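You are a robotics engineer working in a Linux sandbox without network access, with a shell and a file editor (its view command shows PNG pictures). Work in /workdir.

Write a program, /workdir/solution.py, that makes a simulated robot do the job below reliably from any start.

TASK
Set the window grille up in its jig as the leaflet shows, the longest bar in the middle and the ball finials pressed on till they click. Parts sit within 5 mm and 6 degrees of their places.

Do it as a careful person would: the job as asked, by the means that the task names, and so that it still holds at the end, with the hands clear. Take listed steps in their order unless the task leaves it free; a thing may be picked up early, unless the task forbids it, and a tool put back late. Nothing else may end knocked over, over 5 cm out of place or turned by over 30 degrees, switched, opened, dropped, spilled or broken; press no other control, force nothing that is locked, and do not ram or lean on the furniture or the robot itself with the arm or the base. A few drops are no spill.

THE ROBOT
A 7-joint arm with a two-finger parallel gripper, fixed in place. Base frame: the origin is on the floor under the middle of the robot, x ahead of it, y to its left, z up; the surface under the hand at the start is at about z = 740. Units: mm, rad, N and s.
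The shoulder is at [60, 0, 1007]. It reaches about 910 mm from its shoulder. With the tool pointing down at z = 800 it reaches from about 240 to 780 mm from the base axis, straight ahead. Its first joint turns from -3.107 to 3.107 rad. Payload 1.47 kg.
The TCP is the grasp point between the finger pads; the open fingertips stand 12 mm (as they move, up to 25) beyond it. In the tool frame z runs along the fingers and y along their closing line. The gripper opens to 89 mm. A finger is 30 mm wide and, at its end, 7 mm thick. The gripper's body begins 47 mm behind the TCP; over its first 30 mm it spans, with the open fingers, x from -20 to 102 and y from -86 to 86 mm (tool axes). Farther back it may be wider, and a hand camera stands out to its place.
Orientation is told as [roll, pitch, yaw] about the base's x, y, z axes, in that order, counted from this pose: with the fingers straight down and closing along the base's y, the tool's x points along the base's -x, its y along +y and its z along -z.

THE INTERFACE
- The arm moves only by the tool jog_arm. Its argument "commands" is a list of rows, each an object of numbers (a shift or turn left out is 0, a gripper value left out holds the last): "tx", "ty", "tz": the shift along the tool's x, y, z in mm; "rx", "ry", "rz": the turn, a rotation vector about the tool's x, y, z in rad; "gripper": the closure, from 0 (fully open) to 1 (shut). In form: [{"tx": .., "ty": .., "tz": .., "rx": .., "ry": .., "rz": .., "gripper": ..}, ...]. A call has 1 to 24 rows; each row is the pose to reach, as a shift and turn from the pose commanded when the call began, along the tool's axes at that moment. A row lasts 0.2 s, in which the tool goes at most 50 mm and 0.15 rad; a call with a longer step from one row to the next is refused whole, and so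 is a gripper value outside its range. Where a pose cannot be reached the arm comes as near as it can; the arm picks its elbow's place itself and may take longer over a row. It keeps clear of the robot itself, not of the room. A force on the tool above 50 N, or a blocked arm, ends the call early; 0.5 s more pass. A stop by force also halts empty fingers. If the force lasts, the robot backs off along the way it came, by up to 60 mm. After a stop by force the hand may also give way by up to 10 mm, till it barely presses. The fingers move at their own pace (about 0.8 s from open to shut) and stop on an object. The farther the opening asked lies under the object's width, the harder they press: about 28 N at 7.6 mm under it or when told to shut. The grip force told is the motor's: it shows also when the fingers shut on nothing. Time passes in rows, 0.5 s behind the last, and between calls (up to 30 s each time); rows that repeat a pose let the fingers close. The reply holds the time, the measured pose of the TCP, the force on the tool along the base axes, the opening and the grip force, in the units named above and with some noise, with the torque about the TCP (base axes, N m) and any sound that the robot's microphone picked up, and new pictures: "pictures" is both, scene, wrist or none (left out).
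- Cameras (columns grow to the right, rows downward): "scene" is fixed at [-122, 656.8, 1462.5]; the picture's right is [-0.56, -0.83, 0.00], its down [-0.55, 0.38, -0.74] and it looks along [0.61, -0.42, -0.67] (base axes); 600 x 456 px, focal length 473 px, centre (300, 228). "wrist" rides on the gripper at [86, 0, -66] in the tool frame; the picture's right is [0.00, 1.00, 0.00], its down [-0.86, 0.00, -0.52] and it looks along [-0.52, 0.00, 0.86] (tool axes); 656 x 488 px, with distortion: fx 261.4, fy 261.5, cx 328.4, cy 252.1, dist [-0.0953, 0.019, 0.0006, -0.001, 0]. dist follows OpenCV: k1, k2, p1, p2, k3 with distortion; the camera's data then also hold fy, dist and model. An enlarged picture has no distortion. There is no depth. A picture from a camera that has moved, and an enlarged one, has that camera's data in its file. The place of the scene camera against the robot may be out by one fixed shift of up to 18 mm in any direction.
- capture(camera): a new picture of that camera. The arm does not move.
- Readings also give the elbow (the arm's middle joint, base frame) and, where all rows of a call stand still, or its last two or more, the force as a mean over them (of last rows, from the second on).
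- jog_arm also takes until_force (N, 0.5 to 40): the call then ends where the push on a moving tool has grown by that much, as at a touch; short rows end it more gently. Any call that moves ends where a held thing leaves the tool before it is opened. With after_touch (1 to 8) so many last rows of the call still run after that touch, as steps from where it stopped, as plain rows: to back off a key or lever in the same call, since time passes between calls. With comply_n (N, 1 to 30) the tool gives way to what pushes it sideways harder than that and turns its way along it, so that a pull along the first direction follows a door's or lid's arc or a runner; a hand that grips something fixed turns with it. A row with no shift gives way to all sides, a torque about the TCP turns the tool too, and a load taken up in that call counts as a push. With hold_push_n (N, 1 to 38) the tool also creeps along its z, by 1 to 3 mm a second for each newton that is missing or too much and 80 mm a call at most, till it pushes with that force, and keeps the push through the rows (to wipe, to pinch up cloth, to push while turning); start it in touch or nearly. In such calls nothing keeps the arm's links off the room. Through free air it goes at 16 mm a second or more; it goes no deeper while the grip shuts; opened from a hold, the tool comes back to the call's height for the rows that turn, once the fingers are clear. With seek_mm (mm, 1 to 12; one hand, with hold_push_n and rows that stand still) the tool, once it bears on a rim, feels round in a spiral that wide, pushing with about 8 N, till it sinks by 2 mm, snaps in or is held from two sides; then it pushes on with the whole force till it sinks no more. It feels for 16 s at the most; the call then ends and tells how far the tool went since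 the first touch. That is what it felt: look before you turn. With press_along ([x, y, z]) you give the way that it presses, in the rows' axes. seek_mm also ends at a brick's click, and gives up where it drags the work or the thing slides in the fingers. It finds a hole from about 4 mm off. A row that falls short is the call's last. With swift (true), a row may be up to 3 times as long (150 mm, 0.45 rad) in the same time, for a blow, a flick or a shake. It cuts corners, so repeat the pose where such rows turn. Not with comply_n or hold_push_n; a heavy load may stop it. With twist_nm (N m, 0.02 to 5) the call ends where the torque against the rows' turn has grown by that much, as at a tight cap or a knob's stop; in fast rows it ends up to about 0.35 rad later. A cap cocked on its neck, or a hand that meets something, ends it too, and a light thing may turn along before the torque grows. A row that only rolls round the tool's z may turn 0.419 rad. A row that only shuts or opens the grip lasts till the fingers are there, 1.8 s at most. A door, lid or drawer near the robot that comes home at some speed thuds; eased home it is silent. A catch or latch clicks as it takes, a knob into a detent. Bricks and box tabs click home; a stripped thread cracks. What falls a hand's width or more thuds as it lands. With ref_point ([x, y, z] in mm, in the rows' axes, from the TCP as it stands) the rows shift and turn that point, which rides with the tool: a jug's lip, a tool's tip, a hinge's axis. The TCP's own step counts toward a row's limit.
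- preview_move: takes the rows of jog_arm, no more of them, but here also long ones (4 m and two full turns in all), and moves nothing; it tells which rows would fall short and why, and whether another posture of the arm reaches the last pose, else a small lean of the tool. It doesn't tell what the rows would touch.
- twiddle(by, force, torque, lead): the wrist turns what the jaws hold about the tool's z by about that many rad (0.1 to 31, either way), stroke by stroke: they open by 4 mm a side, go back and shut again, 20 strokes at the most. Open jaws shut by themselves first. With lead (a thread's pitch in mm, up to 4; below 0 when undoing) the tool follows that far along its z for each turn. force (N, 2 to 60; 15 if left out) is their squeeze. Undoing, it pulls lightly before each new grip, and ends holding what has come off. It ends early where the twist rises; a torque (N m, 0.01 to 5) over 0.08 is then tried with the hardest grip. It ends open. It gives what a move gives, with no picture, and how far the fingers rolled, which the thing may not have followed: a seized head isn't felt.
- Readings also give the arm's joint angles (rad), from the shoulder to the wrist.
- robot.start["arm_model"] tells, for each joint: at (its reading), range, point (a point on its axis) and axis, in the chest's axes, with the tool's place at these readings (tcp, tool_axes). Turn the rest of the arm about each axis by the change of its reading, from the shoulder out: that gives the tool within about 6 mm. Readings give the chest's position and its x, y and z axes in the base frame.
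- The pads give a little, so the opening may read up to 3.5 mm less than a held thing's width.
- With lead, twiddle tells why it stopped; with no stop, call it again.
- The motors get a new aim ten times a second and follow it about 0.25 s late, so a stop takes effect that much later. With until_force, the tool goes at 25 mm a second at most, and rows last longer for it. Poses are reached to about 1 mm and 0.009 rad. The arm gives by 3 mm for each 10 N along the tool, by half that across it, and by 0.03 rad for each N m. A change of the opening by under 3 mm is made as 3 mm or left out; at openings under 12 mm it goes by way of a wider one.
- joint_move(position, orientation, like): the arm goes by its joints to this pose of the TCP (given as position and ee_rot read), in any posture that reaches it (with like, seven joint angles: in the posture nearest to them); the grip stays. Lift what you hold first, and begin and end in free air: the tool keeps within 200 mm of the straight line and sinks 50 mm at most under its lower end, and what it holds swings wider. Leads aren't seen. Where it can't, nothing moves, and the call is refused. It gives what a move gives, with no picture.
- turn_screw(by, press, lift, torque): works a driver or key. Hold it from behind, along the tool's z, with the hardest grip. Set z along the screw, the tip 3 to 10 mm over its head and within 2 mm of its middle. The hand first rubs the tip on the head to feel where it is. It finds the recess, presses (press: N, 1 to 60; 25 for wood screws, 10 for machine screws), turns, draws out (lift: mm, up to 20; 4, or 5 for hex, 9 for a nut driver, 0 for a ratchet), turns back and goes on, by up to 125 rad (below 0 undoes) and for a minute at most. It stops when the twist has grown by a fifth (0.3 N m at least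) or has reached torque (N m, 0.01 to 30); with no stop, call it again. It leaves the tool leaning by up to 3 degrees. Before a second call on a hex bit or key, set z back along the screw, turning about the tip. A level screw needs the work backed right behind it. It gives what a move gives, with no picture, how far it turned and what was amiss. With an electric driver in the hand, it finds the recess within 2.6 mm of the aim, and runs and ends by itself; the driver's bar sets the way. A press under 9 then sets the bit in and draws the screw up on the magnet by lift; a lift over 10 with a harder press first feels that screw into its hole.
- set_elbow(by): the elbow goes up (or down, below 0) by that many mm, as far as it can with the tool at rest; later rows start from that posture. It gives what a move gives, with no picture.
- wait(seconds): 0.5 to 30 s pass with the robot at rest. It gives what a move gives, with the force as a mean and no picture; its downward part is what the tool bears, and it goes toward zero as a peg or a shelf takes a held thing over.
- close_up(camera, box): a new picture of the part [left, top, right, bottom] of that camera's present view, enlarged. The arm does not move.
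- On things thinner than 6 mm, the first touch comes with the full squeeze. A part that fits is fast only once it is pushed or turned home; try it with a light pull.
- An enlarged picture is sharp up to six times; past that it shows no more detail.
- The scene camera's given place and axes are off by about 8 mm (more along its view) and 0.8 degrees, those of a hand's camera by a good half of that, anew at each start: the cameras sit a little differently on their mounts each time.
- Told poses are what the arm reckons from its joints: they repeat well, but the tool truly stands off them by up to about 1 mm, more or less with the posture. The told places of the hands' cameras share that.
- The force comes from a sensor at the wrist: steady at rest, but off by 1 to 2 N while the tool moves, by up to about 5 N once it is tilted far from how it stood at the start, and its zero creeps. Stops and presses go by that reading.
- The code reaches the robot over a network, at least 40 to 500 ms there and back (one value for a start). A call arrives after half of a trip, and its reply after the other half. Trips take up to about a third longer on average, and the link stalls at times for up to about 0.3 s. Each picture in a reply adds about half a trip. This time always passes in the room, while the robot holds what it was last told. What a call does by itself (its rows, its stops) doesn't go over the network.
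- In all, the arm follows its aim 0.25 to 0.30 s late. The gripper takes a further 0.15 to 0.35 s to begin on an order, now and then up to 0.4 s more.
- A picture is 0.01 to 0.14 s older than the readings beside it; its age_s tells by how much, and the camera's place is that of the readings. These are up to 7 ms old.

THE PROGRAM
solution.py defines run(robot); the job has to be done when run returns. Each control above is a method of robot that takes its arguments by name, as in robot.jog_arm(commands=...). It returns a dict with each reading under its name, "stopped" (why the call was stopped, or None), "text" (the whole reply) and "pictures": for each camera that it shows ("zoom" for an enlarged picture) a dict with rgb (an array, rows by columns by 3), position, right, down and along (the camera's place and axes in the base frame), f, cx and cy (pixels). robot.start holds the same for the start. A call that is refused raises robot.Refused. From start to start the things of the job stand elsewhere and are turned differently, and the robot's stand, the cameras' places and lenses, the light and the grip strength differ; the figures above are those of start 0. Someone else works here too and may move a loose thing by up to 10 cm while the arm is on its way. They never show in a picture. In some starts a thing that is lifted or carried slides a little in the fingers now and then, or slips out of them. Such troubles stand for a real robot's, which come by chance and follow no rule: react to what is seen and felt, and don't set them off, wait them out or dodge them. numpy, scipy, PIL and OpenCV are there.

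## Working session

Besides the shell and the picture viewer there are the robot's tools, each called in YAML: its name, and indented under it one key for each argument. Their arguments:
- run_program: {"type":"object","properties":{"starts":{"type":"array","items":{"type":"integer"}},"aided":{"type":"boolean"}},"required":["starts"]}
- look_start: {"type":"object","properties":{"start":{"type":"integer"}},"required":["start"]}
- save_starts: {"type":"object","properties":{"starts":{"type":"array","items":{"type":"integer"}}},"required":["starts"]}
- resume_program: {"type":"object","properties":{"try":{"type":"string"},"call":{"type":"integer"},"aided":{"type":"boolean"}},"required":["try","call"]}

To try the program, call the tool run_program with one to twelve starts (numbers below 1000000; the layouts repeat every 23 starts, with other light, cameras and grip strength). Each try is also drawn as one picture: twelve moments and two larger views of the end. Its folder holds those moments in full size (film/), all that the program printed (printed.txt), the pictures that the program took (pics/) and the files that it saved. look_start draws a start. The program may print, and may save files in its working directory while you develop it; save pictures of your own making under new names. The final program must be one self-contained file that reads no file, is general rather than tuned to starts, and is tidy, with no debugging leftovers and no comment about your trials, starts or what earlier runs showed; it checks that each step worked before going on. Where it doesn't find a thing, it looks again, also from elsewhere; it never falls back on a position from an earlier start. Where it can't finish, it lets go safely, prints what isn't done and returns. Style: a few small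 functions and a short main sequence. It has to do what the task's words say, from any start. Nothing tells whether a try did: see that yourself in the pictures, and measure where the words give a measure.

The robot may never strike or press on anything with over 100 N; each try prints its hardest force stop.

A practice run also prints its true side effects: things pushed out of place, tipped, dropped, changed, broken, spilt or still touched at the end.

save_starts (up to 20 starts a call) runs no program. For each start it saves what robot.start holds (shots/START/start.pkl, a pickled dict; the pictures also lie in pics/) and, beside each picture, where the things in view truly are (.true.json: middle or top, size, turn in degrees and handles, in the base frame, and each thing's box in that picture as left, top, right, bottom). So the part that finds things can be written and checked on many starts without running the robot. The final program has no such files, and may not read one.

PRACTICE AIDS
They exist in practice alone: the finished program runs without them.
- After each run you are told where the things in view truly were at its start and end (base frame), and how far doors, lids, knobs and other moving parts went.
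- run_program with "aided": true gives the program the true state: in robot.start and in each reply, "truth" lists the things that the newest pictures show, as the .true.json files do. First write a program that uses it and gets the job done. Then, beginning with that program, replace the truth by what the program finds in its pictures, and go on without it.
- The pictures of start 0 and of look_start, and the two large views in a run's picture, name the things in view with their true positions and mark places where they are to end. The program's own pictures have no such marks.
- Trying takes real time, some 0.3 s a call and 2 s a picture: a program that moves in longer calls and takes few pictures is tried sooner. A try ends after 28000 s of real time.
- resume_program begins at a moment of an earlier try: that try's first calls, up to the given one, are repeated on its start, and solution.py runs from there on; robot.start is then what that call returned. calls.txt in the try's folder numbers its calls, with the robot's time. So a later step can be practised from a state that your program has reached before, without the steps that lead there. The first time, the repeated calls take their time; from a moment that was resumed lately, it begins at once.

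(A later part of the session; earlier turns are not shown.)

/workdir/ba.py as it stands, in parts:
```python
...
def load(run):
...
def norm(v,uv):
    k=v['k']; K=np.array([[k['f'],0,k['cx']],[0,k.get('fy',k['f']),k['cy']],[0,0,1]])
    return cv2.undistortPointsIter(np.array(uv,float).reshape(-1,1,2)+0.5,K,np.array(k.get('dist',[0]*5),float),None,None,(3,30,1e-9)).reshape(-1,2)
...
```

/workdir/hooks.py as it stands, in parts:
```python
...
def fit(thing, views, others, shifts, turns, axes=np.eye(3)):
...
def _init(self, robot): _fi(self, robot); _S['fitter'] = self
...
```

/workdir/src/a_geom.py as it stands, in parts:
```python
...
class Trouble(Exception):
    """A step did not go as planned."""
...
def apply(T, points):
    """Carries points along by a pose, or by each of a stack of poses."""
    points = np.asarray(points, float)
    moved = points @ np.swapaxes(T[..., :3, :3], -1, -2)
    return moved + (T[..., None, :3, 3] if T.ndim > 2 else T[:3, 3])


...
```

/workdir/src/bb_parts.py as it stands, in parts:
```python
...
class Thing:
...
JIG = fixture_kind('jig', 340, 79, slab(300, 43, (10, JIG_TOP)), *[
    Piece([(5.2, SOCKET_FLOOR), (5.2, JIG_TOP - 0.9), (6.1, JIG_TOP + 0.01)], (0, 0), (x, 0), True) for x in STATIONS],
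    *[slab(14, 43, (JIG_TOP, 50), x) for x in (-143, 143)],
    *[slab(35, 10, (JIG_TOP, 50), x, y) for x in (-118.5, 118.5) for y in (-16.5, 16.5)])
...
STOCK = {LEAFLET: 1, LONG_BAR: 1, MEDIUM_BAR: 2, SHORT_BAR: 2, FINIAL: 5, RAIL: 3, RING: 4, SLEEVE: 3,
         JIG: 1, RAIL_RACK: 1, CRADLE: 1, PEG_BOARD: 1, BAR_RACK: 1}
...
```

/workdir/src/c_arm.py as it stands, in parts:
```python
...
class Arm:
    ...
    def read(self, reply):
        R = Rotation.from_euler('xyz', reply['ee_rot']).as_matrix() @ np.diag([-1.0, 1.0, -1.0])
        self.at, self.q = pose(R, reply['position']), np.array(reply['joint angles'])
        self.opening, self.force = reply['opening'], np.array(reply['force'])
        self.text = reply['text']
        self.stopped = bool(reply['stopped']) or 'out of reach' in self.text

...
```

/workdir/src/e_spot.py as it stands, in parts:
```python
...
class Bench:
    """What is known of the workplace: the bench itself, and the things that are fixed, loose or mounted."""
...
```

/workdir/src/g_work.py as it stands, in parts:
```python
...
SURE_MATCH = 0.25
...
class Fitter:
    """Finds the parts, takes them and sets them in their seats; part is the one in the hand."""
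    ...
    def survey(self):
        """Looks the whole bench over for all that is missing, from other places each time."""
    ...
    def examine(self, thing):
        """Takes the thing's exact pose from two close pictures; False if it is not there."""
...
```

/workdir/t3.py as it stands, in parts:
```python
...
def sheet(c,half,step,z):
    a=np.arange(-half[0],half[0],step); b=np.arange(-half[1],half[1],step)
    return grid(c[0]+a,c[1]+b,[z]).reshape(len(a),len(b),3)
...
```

```bash
cd /workdir && cat src/g_work.py src/h_main.py hooks.py lib.py build.sh
```

```text
# ---------------------------------------------------------------- handling the parts

SURE_MATCH = 0.25


class Seat:
    """Where a part is to go: its pose against a guide, if there is one, and how far above that it may be let go."""

    def __init__(self, kind, T, guide=None, drop=4.0):
        self.kind, self.offset, self.guide, self.drop = kind, T, guide, drop

    @property
    def T(self):
        return self.guide.T @ self.offset if self.guide else self.offset

    def raised(self, height):
        return shift(*height * (self.guide.T[:3, 2] if self.guide else UP)) @ self.T

    def entry(self, terrain):
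        """How far above its seat the part hangs free."""
        return terrain.depths(apply(self.T, self.kind.shape.skin))[:, 0].max() + 4


class Fitter:
    """Finds the parts, takes them and sets them in their seats; part is the one in the hand."""

    def __init__(self, robot):
        self.arm, self.bench, self.part = Pilot(robot), None, None
        self.luck = np.random.default_rng(0)

    # Looking

    def tour(self, stops, terrain, mount):
        """Pictures from stops given as (bearing, distance, height, yaw, tilt) round the shoulder."""
        views = []
        for bearing, distance, height, yaw, tilt in stops:
            T = shift(*self.arm.kin.shoulder[:2]) @ turn('z', bearing) @ shift(distance, 0, height) @ hand(yaw, tilt)
            postures, costs = self.arm.rate([T], [self.arm.points], terrain)
            if np.isfinite(costs[0]):
                self.arm.go(T, postures[0], terrain)
                views.append(self.arm.view(mount))
        return views

    def survey(self):
        """Looks the whole bench over for all that is missing, from other places each time."""
        known = self.bench is not None
        terrain = self.bench.terrain() if known and not self.bench.missing(LEAFLET) else Terrain([], 950)
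        mount, offset = (self.bench.mount, self.luck.uniform(-12, 12)) if known else (np.eye(4), 0)
        self.arm.rise(terrain)
        self.arm.set_fingers(89)
        views = self.tour([(a + offset, 420, 1220, 0, 30) for a in (-40, 0, 40, 80)], terrain, mount)
        bench = self.bench or Bench(views, 740.0)
        bearings = [a + offset for a in range(132, -133, -12)
                    if bench.inset(apply(turn('z', a + offset), [520, 0, 0]) + self.arm.kin.shoulder) > 50]
        looks = itertools.cycle([(540, 1060, 35, 30), (370, 1060, 65, 15), (540, 1060, -35, 30), (370, 1060, -65, 15)])
        views += self.tour([(a, *look) for a, look in zip(bearings, looks)], terrain, mount)
        if not known:
            bench.gauge(views)
        bench.find(views)
        self.bench = bench

    def look(self, thing, bearing, slant):
        """A close picture of the thing, seen toward that bearing and so many degrees off the vertical."""
        sight = apply(turn('z', bearing) @ turn('y', -slant), -UP)
        self.arm.face(thing.middle, sight, 170 + 0.4 * thing.shape.size, self.bench.terrain(more=[thing]))
        return self.arm.view(self.bench.mount, np.r_[thing.points + 10, thing.points - 10])

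    def examine(self, thing):
        """Takes the thing's exact pose from two close pictures; False if it is not there."""
        others, outward = self.bench.around(thing), heading(thing.place - self.arm.kin.shoulder)
        self.arm.rise(self.bench.terrain())
        self.arm.set_fingers(89)
        views = [self.look(thing, outward + side, 30) for side in (-55, 55)]
        about = shift(*thing.middle)
        guesses = [Thing(thing.kind, about @ turn('z', yaw) @ inverse(about) @ thing.T)
                   for yaw in (range(0, 360, 30) if thing.kind is FINIAL else [0])]
        yaw = min(12, 500 / thing.shape.size)
        matches = [fit(guess, views, others, (3, 3, 3), (yaw / 4, yaw / 4, yaw)) for guess in guesses]
        thing.T = guesses[np.argmax(matches)].T
        thing.examined = fit(thing, views, others, (1, 1, 1), (yaw / 4, yaw / 4, yaw / 2)) > SURE_MATCH
        return thing.examined

    def stock(self, kind):
        """The loose things of a kind, each seen from close by; looks round again while there are none."""
        bench = self.bench
        for _ in range(4):
            for thing in [thing for thing in bench.loose if thing.kind is kind and not thing.examined]:
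                if not self.examine(thing):
                    bench.loose.remove(thing)
                    bench.mistakes.append(thing)
            things = [thing for thing in bench.loose if thing.kind is kind]
            if things and not bench.missing(kind):
                return things
            self.survey()
            if bench.missing(kind):
                bench.mistakes.clear()
        things = [thing for thing in bench.loose if thing.kind is kind]
        if not things:
            raise Trouble(f'no {kind.name} is to be found')
        return things

    # Planning

    def placings(self, seat, holds, terrain):
        """For each hold the cost, the part's spin and the posture of the best way into the seat."""
        ways = [(k, spin, drop, shift(z=drop) @ T) for k, hold in enumerate(holds)
                for spin, T in zip(seat.kind.spins, seat.T @ seat.kind.spins @ inverse(hold.held))
                if T[2, 2] < -0.25 and (drop := hold.shortfall(T, terrain)) <= seat.drop]
        postures, costs = self.arm.rate([way[3] for way in ways], [holds[way[0]].points for way in ways], terrain,
                                        seat.entry(terrain) + 25)
        best = [(np.inf, None, None)] * len(holds)
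        for (k, spin, drop, T), q, cost in zip(ways, postures, costs):
            cost += 2 * np.sqrt(drop) + 3 * max(T[2, 0] - 0.3, 0)
            best[k] = min(best[k], (cost, spin, q), key=lambda way: way[0])
        return best

    def takings(self, thing):
        """Ways to take hold of the thing, as (cost, thing, grip, the tool's pose, posture)."""
        terrain, ways, parts = self.bench.terrain(without=[thing]), [], thing.T @ thing.kind.spins
        for grip in thing.kind.grips:
            tools = parts @ inverse(grip.held)
            level = np.abs(tools[:, 2, 1]) < np.abs(tools[:, 2, 1]).min() + 0.12
            for T in tools[level & (np.abs(parts[:, 2, 2] - grip.attitude[2, 2]) < 0.55) & (tools[:, 2, 2] < -0.25)]:
                if (drop := grip.shortfall(T, terrain)) < 3:
                    ways.append((grip, drop, shift(z=drop) @ T))
        postures, costs = self.arm.rate([way[2] for way in ways], [way[0].points for way in ways], terrain, 60)
        return [(cost + grip.cost + drop / 2, thing, grip, T, q)
                for (grip, drop, T), q, cost in zip(ways, postures, costs) if np.isfinite(cost)]

    def plans(self, takings, seat):
        """Those of the takings that bring the part into the seat, best first."""
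        grips = list(dict.fromkeys(way[2] for way in takings))
        terrain = self.bench.terrain(without=[way[1] for way in takings])
        onward = {grip: way[0] for grip, way in zip(grips, self.placings(seat, grips, terrain))}
        plans = [(cost + onward[way[1]], *way) for cost, *way in takings if np.isfinite(onward[way[1]])]
        return sorted(plans, key=lambda plan: plan[0])

    def free_rests(self, kind):
        """Ways for a part to lie on the clearest patch of the bench."""
        places = grid(*(np.arange(low, high, 20) for low, high in zip(MAP_LOW, MAP_HIGH)))
        reach = np.linalg.norm(places - self.arm.kin.shoulder[:2], axis=1)
        room = cKDTree(np.vstack([thing.points[:, :2] for thing in self.bench.things])).query(places)[0]
        room = np.minimum(room, self.bench.inset(places)).clip(0, kind.shape.size / 2 + 70) - np.abs(reach - 480) / 8
        spot = shift(*places[room.argmax()], self.bench.height)
        rests = [T for T in kind.rests if apply(T, kind.shape.skin)[:, 2].min() < 1]
        return [Thing(kind, spot @ turn('z', yaw) @ shift(*-Thing(kind, T).middle[:2]) @ T)
                for T in rests for yaw in range(0, 360, 30)]

    def choose(self, things, seat):
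        """A way to take one of the things, and where to: the seat, or a stopover on the bench for a better grip."""
        takings = [way for thing in things for way in self.takings(thing)]
        if plans := self.plans(takings, seat):
            return plans[0][1:], seat
        later = self.plans([way for rest in self.free_rests(seat.kind) for way in self.takings(rest)], seat)
        for rest in dict.fromkeys(plan[1] for plan in later):
            if plans := self.plans(takings, stopover := Seat(seat.kind, rest.T)):
                return plans[0][1:], stopover
        raise Trouble(f'no {seat.kind.name} can be taken hold of')

    # Handling

    def take(self, thing, hold, T, q):
        """Takes hold of the thing with the tool at T and lifts it clear."""
        arm, bench, terrain = self.arm, self.bench, self.bench.terrain()
        arm.rise(terrain)
        arm.set_fingers(hold.width + SLACK)
        arm.go(shift(z=55) @ T, q, terrain)
        before, thing.examined = thing.T, False
        view = arm.view(bench.mount, thing.points)
        yaw = min(3, 200 / thing.shape.size)
        if fit(thing, [view], bench.around(thing), (1.5, 1.5, 0.4), (0.5, 0.5, yaw)) < SURE_MATCH:
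            thing.T = before
            raise Trouble(f'the {thing.kind.name} is not where it was')
        T = thing.T @ inverse(before) @ T
        arm.settle(shift(z=arm.at[2, 3] - T[2, 3]) @ T)
        arm.jog(shift(z=T[2, 3] - arm.at[2, 3]) @ arm.aim, 20, until_force=6)
        if arm.at[2, 3] > T[2, 3] + 2:
            raise Trouble(f'the fingers do not get round the {thing.kind.name}')
        arm.set_fingers(0)
        if not self.grips(hold.width):
            arm.set_fingers(hold.width + SLACK)
            raise Trouble(f'the fingers missed the {thing.kind.name}')
        bench.loose.remove(thing)
        self.part, self.origin = thing, Seat(thing.kind, thing.T)
        self.hold = Hold(hold.held, hold.width)
        self.carry(inverse(arm.at) @ thing.T)
        arm.jog(shift(z=10) @ arm.aim, 25)
        arm.rise(bench.terrain())
        self.check_hold(arm.view(bench.mount, apply(arm.at, arm.load)))

    def grips(self, width):
        return width - 4.5 < self.arm.opening < width + 6

    def carry(self, held):
        self.hold.held, self.arm.load = held, apply(held, self.part.shape.sample)

    def check_hold(self, view):
        """Makes sure that the part is still in the fingers, and takes its pose there from the view."""
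        part, at = self.part, self.arm.at
        for spread in (1, 3.5):
            part.T = at @ self.hold.held
            if self.grips(self.hold.width) and fit(part, [view], self.bench.things, (2 * spread, 0.6, 2 * spread),
                                                   (1.5, 4 * spread, 1.5), at[:3, :3]) > SURE_MATCH:
                return self.carry(inverse(at) @ part.T)
        raise Trouble(f'the {part.kind.name} has slipped')

    def line_up(self, seat, spin, height):
        """Steers the part, by what the camera sees of it and of the guide, to hang that high over its seat."""
        arm, bench = self.arm, self.bench
        for _ in range(4):
            target = seat.raised(height - 25)[:3, 3]
            view = arm.view(bench.mount, np.r_[apply(arm.at, arm.load), [target - 15, target + 15]])
            self.check_hold(view)
            if seat.guide:
                lean = 0.7 if seat.guide.kind.colour == 'black' else 0.1
                fit(seat.guide, [view], bench.around(seat.guide) + [self.part], (1, 1, 0.4), (lean, lean, 0.3))
            correction = seat.raised(height) @ spin @ inverse(self.part.T)
            arm.settle(correction @ arm.at)
            if np.linalg.norm(apply(correction, self.part.points) - self.part.points, axis=1).max() < 2.5:
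                return

    def lower(self, T):
        """Lowers the tool to T, feeling round for the way in where the part catches; False if it does not get there."""
        arm = self.arm
        bias, lowest, pecks = inverse(arm.at) @ arm.aim, np.inf, 0
        while pecks < 12:
            aside = shift(*apply(turn('z', 137.5 * pecks), [0.8 * np.sqrt(pecks), 0, 0]))
            if pecks:
                arm.jog(shift(z=2) @ arm.aim, 20)
                arm.jog(aside @ shift(z=arm.at[2, 3] - T[2, 3]) @ T @ bias, 20)
            arm.jog(aside @ shift(z=-1.5) @ T @ bias, 12, until_force=8)
            if not self.grips(self.hold.width):
                return False
            if arm.at[2, 3] < T[2, 3] + 3:
                return True
            pecks, lowest = 1 if arm.at[2, 3] < lowest - 5 else pecks + 1, min(lowest, arm.at[2, 3])
        return False

    def snap(self):
        """Presses the held part on until it clicks."""
        arm, start, calm = self.arm, self.arm.aim, self.arm.force[2]
        while 'snap' not in arm.text and arm.force[2] - calm < 38 and start[2, 3] - arm.aim[2, 3] < 26:
            arm.jog(shift(z=-2.5) @ arm.aim, 10)
        snapped = 'snap' in arm.text
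        arm.jog(start, 20)
        return snapped

    def put(self, seat):
        """Sets the held part in the seat and takes the hand away; False if a click that was due was not heard."""
        arm, terrain = self.arm, self.bench.terrain()
        cost, spin, q = self.placings(seat, [self.hold], terrain)[0]
        if not np.isfinite(cost):
            raise Trouble(f'the {seat.kind.name} does not go in as it is held')
        entry, clicks = seat.entry(terrain), seat.kind is FINIAL and seat.guide
        arm.go(seat.raised(entry + 15) @ spin @ inverse(self.hold.held), q, terrain)
        self.line_up(seat, spin, entry)
        T = seat.T @ spin @ inverse(self.hold.held)
        drop = self.hold.shortfall(T, terrain)
        if drop > seat.drop + 3:
            raise Trouble(f'the {seat.kind.name} does not go in as it is held')
        if not self.lower(shift(z=max(drop, 2.0 if clicks else 0)) @ T):
            raise Trouble(f'the {seat.kind.name} does not go in')
        done = self.snap() if clicks else True
        self.let_go(seat.T)
        return done

    def let_go(self, T):
        """Opens the fingers, leaving the part at about this pose."""
        self.arm.jog(shift(z=max(self.arm.at[2, 3] - self.arm.aim[2, 3], 0)) @ self.arm.aim, 20)
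        self.arm.set_fingers(self.hold.width + SLACK)
        self.part.T, self.part.examined = T, False
        self.bench.loose.append(self.part)
        self.part, self.arm.load = None, np.zeros((0, 3))
        self.arm.rise(self.bench.terrain())

    def recover(self):
        """Frees the hand after trouble: a part that is still held goes back where it came from."""
        self.arm.pause()
        if self.part and self.grips(self.hold.width):
            self.arm.rise(self.bench.terrain())
            self.put(self.origin)
        self.part, self.arm.load = None, np.zeros((0, 3))

    def sits(self, thing, seat):
        """Whether the thing is seen to sit in its seat."""
        jig = next(thing for thing in self.bench.fixtures if thing.kind is JIG)
        outward = heading(jig.T[:3, 1] * np.sign(jig.T[:3, 1] @ (jig.place - self.arm.kin.shoulder)))
        self.arm.set_fingers(89)
        views, lean = [], min(5, 400 / thing.shape.size)
        for side in (20, -25):
            views.append(self.look(Thing(seat.kind, seat.T), outward + side, 50))
            thing.T = seat.T
            match = fit(thing, views, self.bench.around(thing), (1, 1, 3), (lean / 2, lean / 2, lean / 2))
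            off = thing.points - apply(seat.T, thing.shape.sample)
            if match > SURE_MATCH and np.abs(off[:, 2]).max() < 3 and np.abs(off[:, :2]).max() < 5:
                return True
        return False

    def install(self, seat):
        """Brings a part of the right kind into the seat, trying again after any trouble; returns the part."""
        for _ in range(8):
            try:
                (thing, *way), goal = self.choose(self.stock(seat.kind), seat)
                self.take(thing, *way)
                if self.put(goal) and goal is seat and self.sits(thing, seat):
                    self.bench.loose.remove(thing)
                    self.bench.mounted.append(thing)
                    return thing
            except Trouble as trouble:
                print(f'Trying again: {trouble}.')
                self.recover()
        raise Trouble(f'a {seat.kind.name} could not be set in its place')


# ---------------------------------------------------------------- the job

def build(fitter):
    """The leaflet's steps, in their order."""
    fitter.survey()
    jig = next(thing for thing in fitter.bench.fixtures if thing.kind is JIG)
    if not fitter.examine(jig):
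        raise Trouble('the jig is not to be found')
    base = fitter.install(Seat(RAIL, shift(z=JIG_TOP + 4), jig))
    bars = {}
    for k, kind in ((0, SHORT_BAR), (4, SHORT_BAR), (1, MEDIUM_BAR), (3, MEDIUM_BAR), (2, LONG_BAR)):
        top = SOCKET_FLOOR - kind.shape.low[2]
        bars[k] = fitter.install(Seat(kind, shift(STATIONS[k], 0, top - JIG_TOP - 4), base))
    for k in (0, 2, 4):
        fitter.install(Seat(SLEEVE, shift(z=bars[k].shape.low[2] - SOCKET_FLOOR + JIG_TOP + 38), bars[k]))
    middle = fitter.install(Seat(RAIL, shift(z=JIG_TOP + 72), jig, drop=55))
    for x in STATIONS[:4] + PITCH / 2:
        fitter.install(Seat(RING, shift(x, 0, 27) @ turn('x', 90), middle))
    fitter.install(Seat(RAIL, shift(z=JIG_TOP + 126), jig, drop=15))
    for k in (0, 4, 1, 3, 2):
        fitter.install(Seat(FINIAL, shift(z=12), bars[k]))


def run(robot):
    fitter = Fitter(robot)
    try:
        build(fitter)
    except Trouble as trouble:
        print(f'Not finished: {trouble}.')


# ---- development hooks (not part of the final program)
import os, pickle, time, traceback
os.makedirs('dev', exist_ok=True)
_log = open('dev/log.txt', 'w', buffering=1); _S = dict(t=0, n=0, pic=0, truth=None, depth=0, calls=0, fitter=None, quiet=0)
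np.set_printoptions(suppress=True, precision=1, linewidth=200)
def L(*a): print(f"{_S['calls']:4d} {_S['t']:6.0f} {time.process_time():4.0f}", ' ' * _S['depth'], *a, file=_log)
def _rel(T):
    f = _S['fitter']; j = [t for t in f.bench.fixtures if t.kind is JIG] if f and f.bench else []
    return inverse(j[0].T) @ T if j else T
def _p(T): return str(_rel(T)[:3, 3])
def _draw(view, things, others):
    im = np.clip(view.rgb, 0, 255).astype('u1')
    for t in things:
        P, _ = outline(t, view, [o for o in others if o is not t], 500)
        for p in (view.project(P) if len(P) else []): cv2.circle(im, (int(round(p[0] * 16)), int(round(p[1] * 16))), 8, (0, 255, 0), -1, cv2.LINE_AA, 4)
    return im
class _Spy:
    def __init__(s, robot): s.r = robot; s.start = robot.start; s.Refused = robot.Refused
    def __getattr__(s, name):
        def call(**k):
            try: r = getattr(s.r, name)(**k)
            except s.Refused as e: L('REFUSED', name, e); raise
            _S['calls'] += 1; _S['t'] = r.get('t', _S['t'])
            if r.get('truth'): _S['truth'] = r['truth']
            if r.get('stopped') or 'heard' in r['text'] or 'out of reach' in r['text']:
                L('  ~', name, str(r.get('stopped'))[:60], [x for x in r['text'].split('\n') if 'heard' in x or 'reach' in x], 'z', r['position'][2], 'F', r['force'], 'op', r['opening'])
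            return r
        return call
_fit = fit
def fit(thing, views, others, shifts, turns, axes=np.eye(3)):
    T0 = thing.T; m = _fit(thing, views, others, shifts, turns, axes)
    if _S['quiet']: return m
    _S['n'] += 1; d = axes.T @ (thing.place - T0[:3, 3]); r = np.degrees(axes.T @ rotvec(thing.T[:3, :3] @ T0[:3, :3].T))
    tr = [np.subtract(thing.middle, u['centre']) for u in _S['truth'] or [] if thing.kind.name.replace(' bar', '') in u['name']]
    tr = min(tr, key=np.linalg.norm) if tr else None
    if not (thing.kind is FINIAL and len(views) == 2 and shifts[0] == 3):
        L(f"fit#{_S['n']} {thing.kind.name} m={m:.2f} d={d} r={r}", f'err={tr}' if tr is not None and np.linalg.norm(tr) < 15 else '')
        cv2.imwrite(f"dev/f{_S['n']:04d}.jpg", np.hstack([_draw(v, [thing], others) for v in views[-2:]])[..., ::-1])
    pickle.dump(dict(kind=thing.kind.name, T0=T0, T=thing.T, views=[v.id for v in views], others=[(o.kind.name, o.T) for o in others], shifts=shifts, turns=turns, axes=axes, m=m, truth=_S['truth']), open(f"dev/f{_S['n']:04d}.pkl", 'wb'))
    return m
_vi = View.__init__
def _view(self, picture, tool, opening, mount=np.eye(4)):
    _vi(self, picture, tool, opening, mount); _S['pic'] += 1; self.id = _S['pic']
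    pickle.dump((dict(picture, rgb=cv2.imencode('.jpg', picture['rgb'], [1, 97])[1]), tool, opening, mount), open(f'dev/v{self.id:04d}.pkl', 'wb'))
View.__init__ = _view
def _wrap(cls, name, before=None, after=None, quiet=0):
    old = getattr(cls, name)
    def new(self, *a, **k):
        if before: L(name, before(self, *a, **k))
        _S['depth'] += 1; _S['quiet'] += quiet
        try: r = old(self, *a, **k)
        except Trouble as e: L('TROUBLE in', name, e); raise
        finally: _S['depth'] -= 1; _S['quiet'] -= quiet
        if after: L(name, '->', after(self, r))
        return r
    setattr(cls, name, new)
def _hand(T): T = _rel(T); return f'{T[:3,3]} yaw {heading(np.cross(UP, T[:3,1])):.0f} tilt {np.degrees(np.arcsin(T[2,0])):.0f}'
def _state(f): 
    b = f.bench; return dict(wood=b.wood, mount=b.mount, height=b.height, top=b.top.astype('f2'), q=f.arm.q, **{n: [(t.kind.name, t.T, t.examined) for t in getattr(b, n)] for n in ('fixtures', 'loose', 'mounted')})
def _save(f, seat):
    pickle.dump(_state(f), open(f"dev/s{_S['calls']:04d}.pkl", 'wb')); return f'==== {seat.kind.name} {_p(seat.T)}'
_wrap(Bench, 'best', None, lambda b, r: ' '.join(f'{t.kind.name} {t.note[0]:.2f}/{t.note[1]:.2f} {t.middle.round()}' for _, t in b.rated[:len(r) + 1]), 1)
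_wrap(Fitter, 'survey', lambda f: '')
_wrap(Fitter, 'install', _save)
_wrap(Fitter, 'examine', lambda f, t: f'{t.kind.name} {_p(t.T)}')
_wrap(Fitter, 'plans', None, lambda f, r: f'{len(r)} best {r[0][0]:.1f} held {r[0][2].held[:3,3]}' if r else 'none')
_wrap(Fitter, 'take', lambda f, t, h, T, q: f'{t.kind.name} {_hand(T)}', lambda f, r: f'op {f.arm.opening} held {f.hold.held[:3,3]}')
_wrap(Fitter, 'put', lambda f, s: '')
_wrap(Fitter, 'lower', lambda f, T: _hand(T), lambda f, r: f'{r} {_p(f.arm.at)} F {f.arm.force}')
_wrap(Fitter, 'snap', None, lambda f, r: r)
_wrap(Fitter, 'sits', lambda f, t, s: '', lambda f, r: r)
_wrap(Fitter, 'recover', lambda f: '')
_fi = Fitter.__init__
def _init(self, robot): _fi(self, robot); _S['fitter'] = self
Fitter.__init__ = _init
_run = run
def run(robot):
    cv2.setNumThreads(1); pickle.dump({k: v for k, v in robot.start.items()}, open('dev/start.pkl', 'wb'))
    try: _run(_Spy(robot))
    except Exception: L(traceback.format_exc()); print('CRASH', traceback.format_exc()[-300:])
    import resource; L('end', resource.getrusage(0).ru_maxrss // 1000, 'MB')
import pickle,time,sys,glob
for f in ('a_geom','b_shapes','bb_parts','c_arm','d_vision','e_spot','f_plan','g_work','h_main'):
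    try: src=open(f'/workdir/src/{f}.py').read()
    except FileNotFoundError: continue
    exec(compile(src,f,'exec'))
np.set_printoptions(suppress=True,precision=2,linewidth=170)
def draw(view,things,others=(),S=1,crop=None):
    im=cv2.resize(np.clip(view.rgb,0,255).astype('u1'),None,fx=S,fy=S,interpolation=cv2.INTER_CUBIC)
    allp=[]
    for t in things:
        P,_=outline(t,view,[o for o in others if o is not t])
        if not len(P): continue
        for p in (view.project(P)+.5)*S-.5: cv2.circle(im,(int(round(p[0]*16)),int(round(p[1]*16))),12,(0,255,0),-1,cv2.LINE_AA,4); allp.append(p)
    if crop and allp:
        c=(np.min(allp,0)+np.max(allp,0))/2; im=cv2.getRectSubPix(im,crop,(float(int(c[0]))+.5,float(int(c[1]))+.5))
    return im
def tile(ims,cols,out):
    h=max(i.shape[0] for i in ims); w=max(i.shape[1] for i in ims)
    ims=[np.pad(i,((0,h-i.shape[0]),(0,w-i.shape[1]),(0,0))) for i in ims]; ims+=[ims[0]*0]*(-len(ims)%cols)
    cv2.imwrite(out,np.vstack([np.hstack(ims[i:i+cols]) for i in range(0,len(ims),cols)])[...,::-1])
def oldlog(run,mount):
    st,log=pickle.load(open(f'runs/{run}/log.pkl','rb')); V={}; L=st
    for i,(tag,r) in enumerate(log):
        if 'position' in r: L=r
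        T=pose(Rotation.from_euler('xyz',L['ee_rot']).as_matrix()@np.diag([-1.,1,-1]),L['position'])
        for c,k in r['pictures'].items():
            if k['rgb'].shape[1]==656: V[i]=View(k,T,L['opening'],mount); V[i].truth=r.get('truth')
    return st,V
KINDS={k.name:k for k in STOCK}
def restore(st,b):
    class R: pass
    r=R(); r.start=st; f=Fitter(r); B=f.bench=Bench.__new__(Bench); B.mistakes=[]
    B.wood,B.mount,B.height,B.top=b['wood'],b['mount'],b['height'],b['top'].astype('f4')
    for n in ('fixtures','loose','mounted'):
        setattr(B,n,[Thing(KINDS[k],T) for k,T,_ in b[n]])
    return f
def loadview(run,i):
    p,tool,op,mount=pickle.load(open(f'runs/{run}/dev/v{i:04d}.pkl','rb')); return View(dict(p,rgb=cv2.imdecode(p['rgb'],1)),tool,op,mount)
#!/bin/bash
# usage: build.sh [extra dev files]
cd /workdir; export LC_ALL=C
cat src/*.py "$@" > solution.py && python solution.py && wc -l solution.py
```

```bash
cd /workdir && ./build.sh hooks.py
```

```text
1384 solution.py
```

run_program:
  starts: [4]
  aided: true

```text
start 4: the program ran to its end; ended at 355 s after 216 calls; force stops 0; side effects: none; picture: runs/015_start4/film.png
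truly, at the start (base frame, mm): punched rail middle [500.0, -430.0, 766.0], turned -90.0 degrees; punched rail middle [560.0, -434.0, 766.0], turned -89.0 degrees; punched rail middle [610.0, -430.0, 766.0], turned -90.0 degrees; short square bar middle [605.0, 129.0, 844.0], turned -90.0 degrees; medium square bar middle [605.0, 273.0, 857.0], turned -90.0 degrees; long square bar middle [605.0, 321.0, 869.0], turned -90.0 degrees; medium square bar middle [605.0, 225.0, 857.0], turned -90.0 degrees; short square bar middle [605.0, 177.0, 844.0], turned -90.0 degrees; knuckled sleeve middle [601.0, -14.0, 770.0], turned -37.0 degrees; knuckled sleeve middle [740.0, 55.0, 770.0], turned 67.0 degrees; knuckled sleeve middle [402.0, -92.0, 770.0], turned -21.0 degrees; scroll ring middle [540.0, 102.0, 763.0], turned 94.0 degrees; scroll ring middle [553.0, 233.0, 763.0], turned 78.0 degrees; scroll ring middle [430.0, 51.0, 763.0], turned -71.0 degrees; scroll ring middle [326.0, 313.0, 763.0], turned -140.0 degrees; ball finial middle [637.0, -251.0, 750.0], turned -145.0 degrees
truly, at the end (base frame, mm): punched rail middle [510.0, -100.0, 788.0], turned -90.0 degrees; punched rail middle [560.0, -434.0, 766.0], turned -89.0 degrees; punched rail middle [610.0, -430.0, 766.0], turned -90.0 degrees; short square bar middle [510.0, -216.0, 844.0], turned -92.0 degrees; medium square bar middle [605.0, 273.0, 857.0], turned -90.0 degrees; long square bar middle [605.0, 321.0, 869.0], turned -90.0 degrees; medium square bar middle [605.0, 225.0, 857.0], turned -90.0 degrees; short square bar middle [605.0, 177.0, 844.0], turned -90.0 degrees; knuckled sleeve middle [601.0, -14.0, 770.0], turned -37.0 degrees; knuckled sleeve middle [740.0, 55.0, 770.0], turned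 67.0 degrees; knuckled sleeve middle [402.0, -92.0, 770.0], turned -21.0 degrees; scroll ring middle [540.0, 102.0, 763.0], turned 94.0 degrees; scroll ring middle [553.0, 233.0, 763.0], turned 78.0 degrees; scroll ring middle [430.0, 51.0, 763.0], turned -71.0 degrees; scroll ring middle [326.0, 313.0, 763.0], turned -140.0 degrees; ball finial middle [637.0, -251.0, 750.0], turned -145.0 degrees
Trying again: no short bar can be taken hold of.
Trying again: no short bar can be taken hold of.
Trying again: no short bar can be taken hold of.
Trying again: no short bar can be taken hold of.
Trying again: no short bar can be taken hold of.
Trying again: no short bar can be taken hold of.
Trying again: no short bar can be taken hold of.
Trying again: no short bar can be taken hold of.
Not finished: a short bar could not be set in its place.
```

```bash
cd /workdir && cat runs/015_start4/dev/log.txt | cut -c1-260
```

```text
   0      0    1  survey 
  58     69    9   best -> leaflet 0.34/0.87 [ 783. -311.  873.] leaflet 0.32/0.20 [ 845. -246.  864.]
  58     69   11   best -> long bar 0.79/0.58 [605. 320. 869.] long bar 0.44/0.40 [ 415. -396.  746.]
  58     69   12   best -> medium bar 0.75/0.47 [606. 272. 856.] medium bar 0.80/0.41 [606. 224. 856.] medium bar 0.48/0.38 [ 415. -395.  746.]
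  58     69   13   best -> short bar 0.58/0.36 [605. 128. 844.] short bar 0.48/0.38 [ 415. -408.  746.] short bar 0.46/0.32 [605. 176. 844.]
  58     69   15   best -> finial 0.75/0.23 [ 455. -345.  753.] finial 0.67/0.23 [ 638. -253.  752.] finial 0.52/0.33 [ 352. -442.  751.] finial 0.53/0.31 [ 312. -389.  750.] finial 0.59/0.18 [ 297. -465.  750.]
  58     69   18   best -> rail 0.98/0.48 [ 560. -435.  766.] rail 0.98/0.42 [ 610. -431.  767.] rail 0.98/0.39 [ 500. -431.  766.] rail 0.55/0.33 [ 611. -421.  761.]
  58     69   21   best -> ring 0.76/0.47 [540. 101. 763.] ring 0.79/0.41 [553. 232. 763.] ring 0.79/0.40 [430.  50. 763.] ring 0.75/0.42 [326. 312. 763.] ring 0.44/0.20 [ 779. -105.  771.]
  58     69   23   best -> sleeve 0.73/0.34 [402. -93. 769.] sleeve 0.57/0.40 [740.  54. 770.] sleeve 0.48/0.34 [601. -15. 770.] sleeve 0.31/0.12 [ 864. -171.  772.]
  58     69   25   best -> jig 0.50/0.39 [ 510. -101.  765.] jig 0.40/0.13 [602. 188. 765.]
  58     69   26   best -> rail rack 0.15/0.32 [ 555. -431.  751.] rail rack 0.11/0.14 [772. 584. 751.]
  58     69   27   best -> ring cradle 0.54/0.44 [390. 170. 749.] ring cradle 0.33/0.33 [ 390. -408.  748.]
  58     69   28   best -> peg board 0.44/0.53 [ 390. -391.  749.] peg board 0.48/0.17 [601. 217. 748.]
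  58     69   30   best -> bar rack 0.54/0.20 [606. 224. 762.] bar rack 0.21/0.18 [746. 572. 762.]
  58     69   30  examine jig [0. 0. 0.]
  70    114   31   fit#1 jig m=0.42 d=[-0.1  0.2  0.4] r=[-0.  -0.4 -0. ] 
  70    114   31   fit#2 jig m=0.43 d=[ 0.1  0.  -0. ] r=[-0.  -0.2  0. ] 
  70    114   31  install ==== rail [ 0.  0. 48.]
  70    114   31   examine rail [-333.9  -51.    25. ]
  83    136   32    fit#3 rail m=0.57 d=[-0.2  0.1 -0.8] r=[-0.2 -0.1 -0. ] err=[-0.1 -0.8 -0.8]
  83    136   33    fit#4 rail m=0.58 d=[ 0.  0. -0.] r=[-0.  -0.1 -0. ] err=[-0.1 -0.8 -0.8]
  83    136   33   examine rail [-329.6 -100.6   25.2]
  96    156   34    fit#5 rail m=0.54 d=[-0.1 -0.2 -1.6] r=[-0.2  0.1 -0. ] err=[-0.4 -0.9 -0.8]
  96    156   34    fit#6 rail m=0.54 d=[0. 0. 0.] r=[-0.   0.1 -0. ] err=[-0.4 -0.9 -0.8]
  96    156   34   examine rail [-329.8    9.4   25.8]
 109    177   35    fit#7 rail m=0.52 d=[-0.2 -0.2 -0.9] r=[-0.1  0.   0. ] err=[-0.4 -1.  -1. ]
 109    177   35    fit#8 rail m=0.52 d=[ 0.  0. -0.] r=[-0.  0. -0.] err=[-0.4 -1.  -1. ]
 109    177   38   plans -> 465 best 2.7 held [ 2.  -0.  23.7]
 109    177   38   take rail [-332.     9.3   48.6] yaw 180 tilt -10
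 114    187   39    fit#9 rail m=0.65 d=[-0.1  0.2 -0. ] r=[ 0.5 -0.   0. ] err=[-0.5 -0.7 -1. ]
 122    198   39    fit#10 rail m=0.62 d=[-0.2  0.4 -0.3] r=[-0.1 -0.  -0.2] err=[-0.6 -0.8 -1. ]
 122    198   39   take -> op 22.0 held [ 1.9  0.5 23.7]
 122    198   39   put 
 125    202   39    fit#11 rail m=0.57 d=[-0.3 -0.1  0.5] r=[ 0.1 -0.4 -0.1] err=[-0.3 -0.7 -1.5]
 125    202   40    fit#12 jig m=0.48 d=[-0.4 -0.7  0.7] r=[-0.1  0.1  0.2] 
 129    206   40    fit#13 rail m=0.57 d=[ 0.2  0.1 -0.3] r=[ 0.2 -0.1  0. ] err=[-0.3 -0.7 -1.3]
 129    206   40    fit#14 jig m=0.47 d=[-0.1 -0.5  0.6] r=[0.  0.1 0. ] 
 131    209   40    lower [-2.4 -0.6 71.8] yaw -180 tilt -10
 132    211   40    lower -> True [-1.9 -1.1 71.8] F [0.7 2.1 1.2]
 135    214   40   sits 
 139    219   41    fit#15 rail m=0.50 d=[-0.2  0.9 -2.1] r=[-0.1 -0.  -0.3] err=[-1.3 -1.3 -0.4]
 139    219   41   sits -> True
 139    219   41  install ==== short bar [-114.9    1.   193. ]
 139    219   41   examine short bar [230.2 -98.7 191.6]
 152    239   42    fit#16 short bar m=0.64 d=[-0.4 -0.2 -1. ] r=[ 0.  -0.1 -1.8] err=[ 0.2 -1.  -1.3]
 152    239   42    fit#17 short bar m=0.65 d=[-0.  0. -0.] r=[-0.  -0.  -0.1] err=[ 0.2 -1.  -1.3]
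 152    239   42   examine short bar [-396.3   95.3    5.2]
 166    262   43    fit#18 short bar m=0.06 d=[-0.7 -4.  -1.7] r=[0.1 0.1 1. ] 
 166    262   43    fit#19 short bar m=0.32 d=[-0.  -0.7  0.2] r=[-0.2  0.  -0.9] 
 166    262   44   plans -> 34 best 0.0 held [  0.    0.  -13.6]
 166    262   44   take short bar [229.9 -98.2 176.9] yaw -90 tilt -0
 171    270   44    fit#20 short bar m=0.66 d=[-1.  -0.   0.2] r=[ 0.  -0.2 -0.2] err=[-0.5 -0.9 -1.1]
 179    281   44    fit#21 short bar m=0.67 d=[-0.8 -0.1 -0.5] r=[-0.   0.5 -0.5] err=[-0.6 -1.  -0.7]
 179    281   44   take -> op 9.9 held [ -0.7   0.5 -14.3]
 179    281   44   put 
 182    284   45    fit#22 short bar m=0.70 d=[-0.1 -0.   0.5] r=[-0.   0.4 -1. ] err=[-0.6 -1.1 -1.5]
 182    284   45    fit#23 rail m=0.60 d=[ 1.7  0.1 -0. ] r=[ 0.  -0.   0.1] err=[ 0.4 -1.1 -0.4]
 186    288   45    fit#24 short bar m=0.65 d=[-0.7  0.3 -0.1] r=[-0.2  0.7 -1.1] err=[-0.5 -0.9 -2. ]
 186    288   45    fit#25 rail m=0.59 d=[-0.2 -0.1  0. ] r=[ 0. -0. -0.] err=[ 0.2 -1.2 -0.4]
 190    292   45    fit#26 short bar m=0.66 d=[-1.  -0.2  0.7] r=[0.1 1.2 0.6] err=[ 0.9 -0.8 -2.5]
 190    292   45    fit#27 rail m=0.58 d=[ 0.2  0.1 -0.1] r=[ 0. -0. -0.] err=[ 0.3 -1.2 -0.5]
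 194    295   45    fit#28 short bar m=0.70 d=[ 0.9  0.3 -0.2] r=[-0.  -1.9 -0.5] err=[-1.4 -0.7 -2.5]
 194    295   46    fit#29 rail m=0.57 d=[-0.1 -0.3 -0. ] r=[ 0. -0. -0.] err=[ 0.2 -1.4 -0.5]
 196    298   46    lower [-114.5   -2.   179.5] yaw -93 tilt -1
 197    302   46       ~ jog_arm stopped in row 16: the force on the tool changed by as much  [] z 934.1 F [0.0, -0.1, -1.6] op 9.9
 200    306   46    lower -> True [-113.8   -1.3  177.6] F [ 0.2 -0.5 -0.8]
 203    309   46   sits 
 208    317   46    fit#30 short bar m=0.65 d=[ 0.1  0.5 -0.1] r=[ 0.2 -0.1 -0.7] err=[-0.4 -0.6 -0.1]
 208    317   46   sits -> True
 208    317   46  install ==== short bar [116.8  -1.6 192.8]
 208    317   47   plans -> none
 208    317   49   plans -> 52 best 0.6 held [-50.2   0.  -23.8]
 208    317   49   plans -> none
 208    317   49   plans -> none
 208    317   49   plans -> none
 208    317   49   plans -> none
 208    317   49   plans -> none
 208    317   49   plans -> none
 208    317   49   plans -> none
 208    317   49   plans -> none
 208    317   50   plans -> none
 208    317   50   plans -> none
 208    317   50   recover 
 209    322   50   plans -> none
 209    322   52   plans -> 52 best 0.6 held [-50.2   0.  -23.8]
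 209    322   52   plans -> none
 209    322   53   plans -> none
 209    322   53   plans -> none
 209    322   53   plans -> none
 209    322   53   plans -> none
 209    322   53   plans -> none
 209    322   53   plans -> none
 209    322   53   plans -> none
 209    322   53   plans -> none
 209    322   54   plans -> none
 209    322   54   recover 
 210    327   54   plans -> none
 210    327   56   plans -> 52 best 0.6 held [-50.2   0.  -23.8]
 210    327   56   plans -> none
 210    327   56   plans -> none
 210    327   56   plans -> none
 210    327   56   plans -> none
 210    327   57   plans -> none
 210    327   57   plans -> none
 210    327   57   plans -> none
 210    327   57   plans -> none
 210    327   57   plans -> none
 210    327   57   plans -> none
 210    327   57   recover 
 211    331   57   plans -> none
 211    331   59   plans -> 52 best 0.6 held [-50.2   0.  -23.8]
 211    331   60   plans -> none
 211    331   60   plans -> none
 211    331   60   plans -> none
 211    331   60   plans -> none
 211    331   60   plans -> none
 211    331   60   plans -> none
 211    331   60   plans -> none
 211    331   60   plans -> none
 211    331   60   plans -> none
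 211    331   60   plans -> none
 211    331   60   recover 
 212    336   61   plans -> none
 212    336   63   plans -> 52 best 0.6 held [-50.2   0.  -23.8]
 212    336   63   plans -> none
 212    336   63   plans -> none
 212    336   63   plans -> none
 212    336   63   plans -> none
 212    336   63   plans -> none
 212    336   64   plans -> none
 212    336   64   plans -> none
 212    336   64   plans -> none
 212    336   64   plans -> none
 212    336   64   plans -> none
 212    336   64   recover 
 213    340   64   plans -> none
 213    340   66   plans -> 52 best 0.6 held [-50.2   0.  -23.8]
 213    340   66   plans -> none
 213    340   67   plans -> none
 213    340   67   plans -> none
 213    340   67   plans -> none
 213    340   67   plans -> none
 213    340   67   plans -> none
 213    340   67   plans -> none
 213    340   67   plans -> none
 213    340   67   plans -> none
 213    340   67   plans -> none
 213    340   67   recover 
 214    345   68   plans -> none
 214    345   70   plans -> 52 best 0.6 held [-50.2   0.  -23.8]
 214    345   70   plans -> none
 214    345   70   plans -> none
 214    345   70   plans -> none
 214    345   70   plans -> none
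 214    345   71   plans -> none
 214    345   71   plans -> none
 214    345   71   plans -> none
 214    345   71   plans -> none
 214    345   71   plans -> none
 214    345   71   plans -> none
 214    345   71   recover 
 215    350   71   plans -> none
 215    350   74   plans -> 52 best 0.6 held [-50.2   0.  -23.8]
 215    350   74   plans -> none
 215    350   74   plans -> none
 215    350   74   plans -> none
 215    350   74   plans -> none
 215    350   74   plans -> none
 215    350   74   plans -> none
 215    350   74   plans -> none
 215    350   74   plans -> none
 215    350   75   plans -> none
 215    350   75   plans -> none
 215    350   75   recover 
 216    354   75   TROUBLE in install a short bar could not be set in its place
 216    354   75  end 452 MB
```

View /workdir/runs/015_start4/film.png

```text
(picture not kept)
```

```bash
cd /workdir && cat > sheet.py <<'E'
import cv2,sys,numpy as np
run=sys.argv[1]; ims=[]
W=int(sys.argv[2])
for n in sys.argv[3:]:
    im=cv2.imread(f'/workdir/runs/{run}/dev/f{int(n):04d}.jpg')
    k=round(im.shape[1]/im.shape[0]/1.344)
    for p in np.array_split(im,k,1):
        p=cv2.resize(p,(W,int(W/1.344)),interpolation=cv2.INTER_AREA); cv2.putText(p,n,(4,16),0,0.55,(0,255,255),1); ims.append(p)
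cols=max(1,1320//W); ims+=[ims[0]*0]*(-len(ims)%cols)
cv2.imwrite('/workdir/v/sheet.png',np.vstack([np.hstack(ims[i:i+cols]) for i in range(0,len(ims),cols)]))
E
python sheet.py 015_start4 440 19 17 20 21 22 23 28
```

```text
(no output)
```

View /workdir/v/sheet.png

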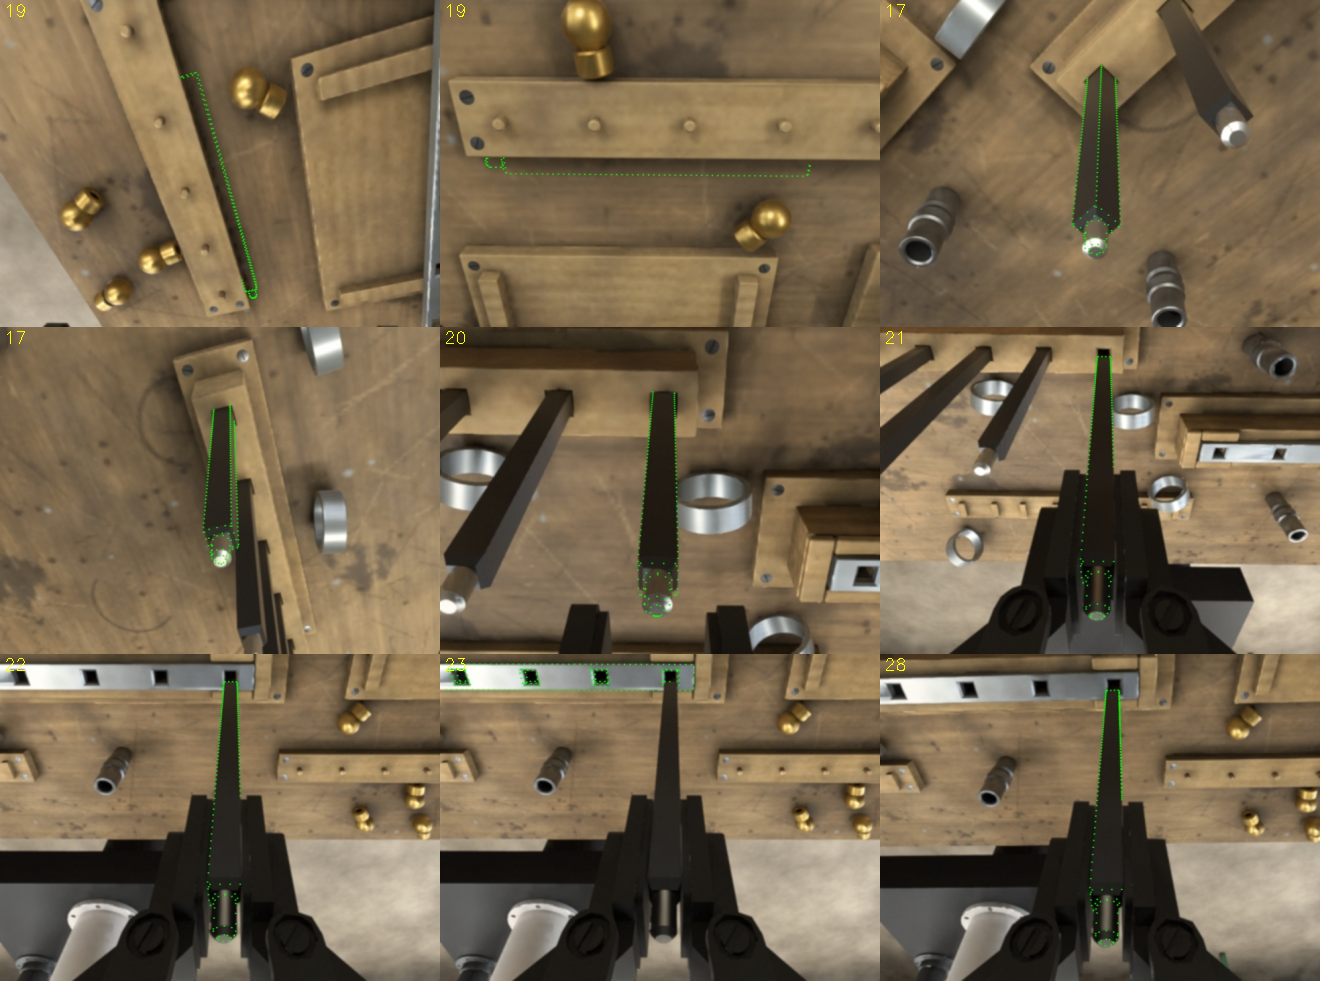

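```bash
cd /workdir && sed -n '205,210p' runs/015_start4/calls.txt | cut -c1-150; ls runs/015_start4/dev/s*; python - <<'E'
import re
p='src/g_work.py'; s=open(p).read()
s=s.replace("SURE_MATCH = 0.25","SURE_MATCH = 0.33")
s=s.replace("thing.examined = fit(thing, views, others, (1, 1, 1), (yaw / 4, yaw / 4, yaw / 2)) > SURE_MATCH",
"match = fit(thing, views, others, (1, 1, 1), (yaw / 4, yaw / 4, yaw / 2))\n        thing.examined = (match + max(matches)) / 2 > SURE_MATCH")
s=s.replace("""            if np.linalg.norm(apply(correction, self.part.points) - self.part.points, axis=1).max() < 2.5:
                return
""","""            if np.linalg.norm(apply(correction, self.part.points) - self.part.points, axis=1).mean() < 3:
                return
""")
open(p,'w').write(s)
p='hooks.py'; s=open(p).read()
s=s.replace("""_run = run
def run(robot):
    cv2.setNumThreads(1); pickle.dump({k: v for k, v in robot.start.items()}, open('dev/start.pkl', 'wb'))
""","""_run = run
def _resume(robot):
    d, n = open('/workdir/resume.txt').read().split(); d = f'/workdir/runs/{d}/dev'; n = int(n)
    st, b = pickle.load(open(f'{d}/start.pkl', 'rb')), pickle.load(open(f'{d}/s{n:04d}.pkl', 'rb')); _S['calls'] = n
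    now = dict(robot.start); robot.start = st; K = {k.name: k for k in STOCK}
    def init(self, r):
        _init(self, r); self.arm.read(now); self.arm.aim, self.arm.width = self.arm.at, self.arm.opening
        B = self.bench = Bench.__new__(Bench); B.mistakes = []
        B.wood, B.mount, B.height, B.top = b['wood'], b['mount'], b['height'], b['top'].astype('f4')
        for name in ('fixtures', 'loose', 'mounted'):
            setattr(B, name, [Thing(K[k], T) for k, T, _ in b[name]])
            for t, (_, _, e) in zip(getattr(B, name), b[name]): t.examined = e
        done = list(B.mounted); inst = self.install
        self.prepare = lambda: next(t for t in B.fixtures if t.kind is JIG)
        self.install = lambda seat: done.pop(0) if done else inst(seat)
    Fitter.__init__ = init
def run(robot):
    cv2.setNumThreads(1)
    if robot.start['t'] > 1: _resume(robot)
    pickle.dump({k: v for k, v in robot.start.items()}, open('dev/start.pkl', 'wb'))
""")
open(p,'w').write(s)
p='src/h_main.py'; s=open(p).read()
s=s.replace("""    fitter.survey()
    jig = next(thing for thing in fitter.bench.fixtures if thing.kind is JIG)
    if not fitter.examine(jig):
        raise Trouble('the jig is not to be found')
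""","""    jig = fitter.prepare()
""")
open(p,'w').write(s)
p='src/g_work.py'; s=open(p).read()
s=s.replace("""    def stock(self, kind):""","""    def prepare(self):
        \"\"\"Looks the bench over and returns the jig.\"\"\"
        self.survey()
        jig = next(thing for thing in self.bench.fixtures if thing.kind is JIG)
        if not self.examine(jig):
            raise Trouble('the jig is not to be found')
        return jig

    def stock(self, kind):""")
open(p,'w').write(s)
E
./build.sh hooks.py; echo "015_start4 139" > resume.txt
```

```text
205 313.6 s joint_move
206 315.7 s joint_move
207 316.8 s wait
208 316.9 s close_up
209 321.6 s wait
210 326.6 s wait
runs/015_start4/dev/s0070.pkl
runs/015_start4/dev/s0139.pkl
runs/015_start4/dev/s0208.pkl
runs/015_start4/dev/start.pkl
1407 solution.py
```

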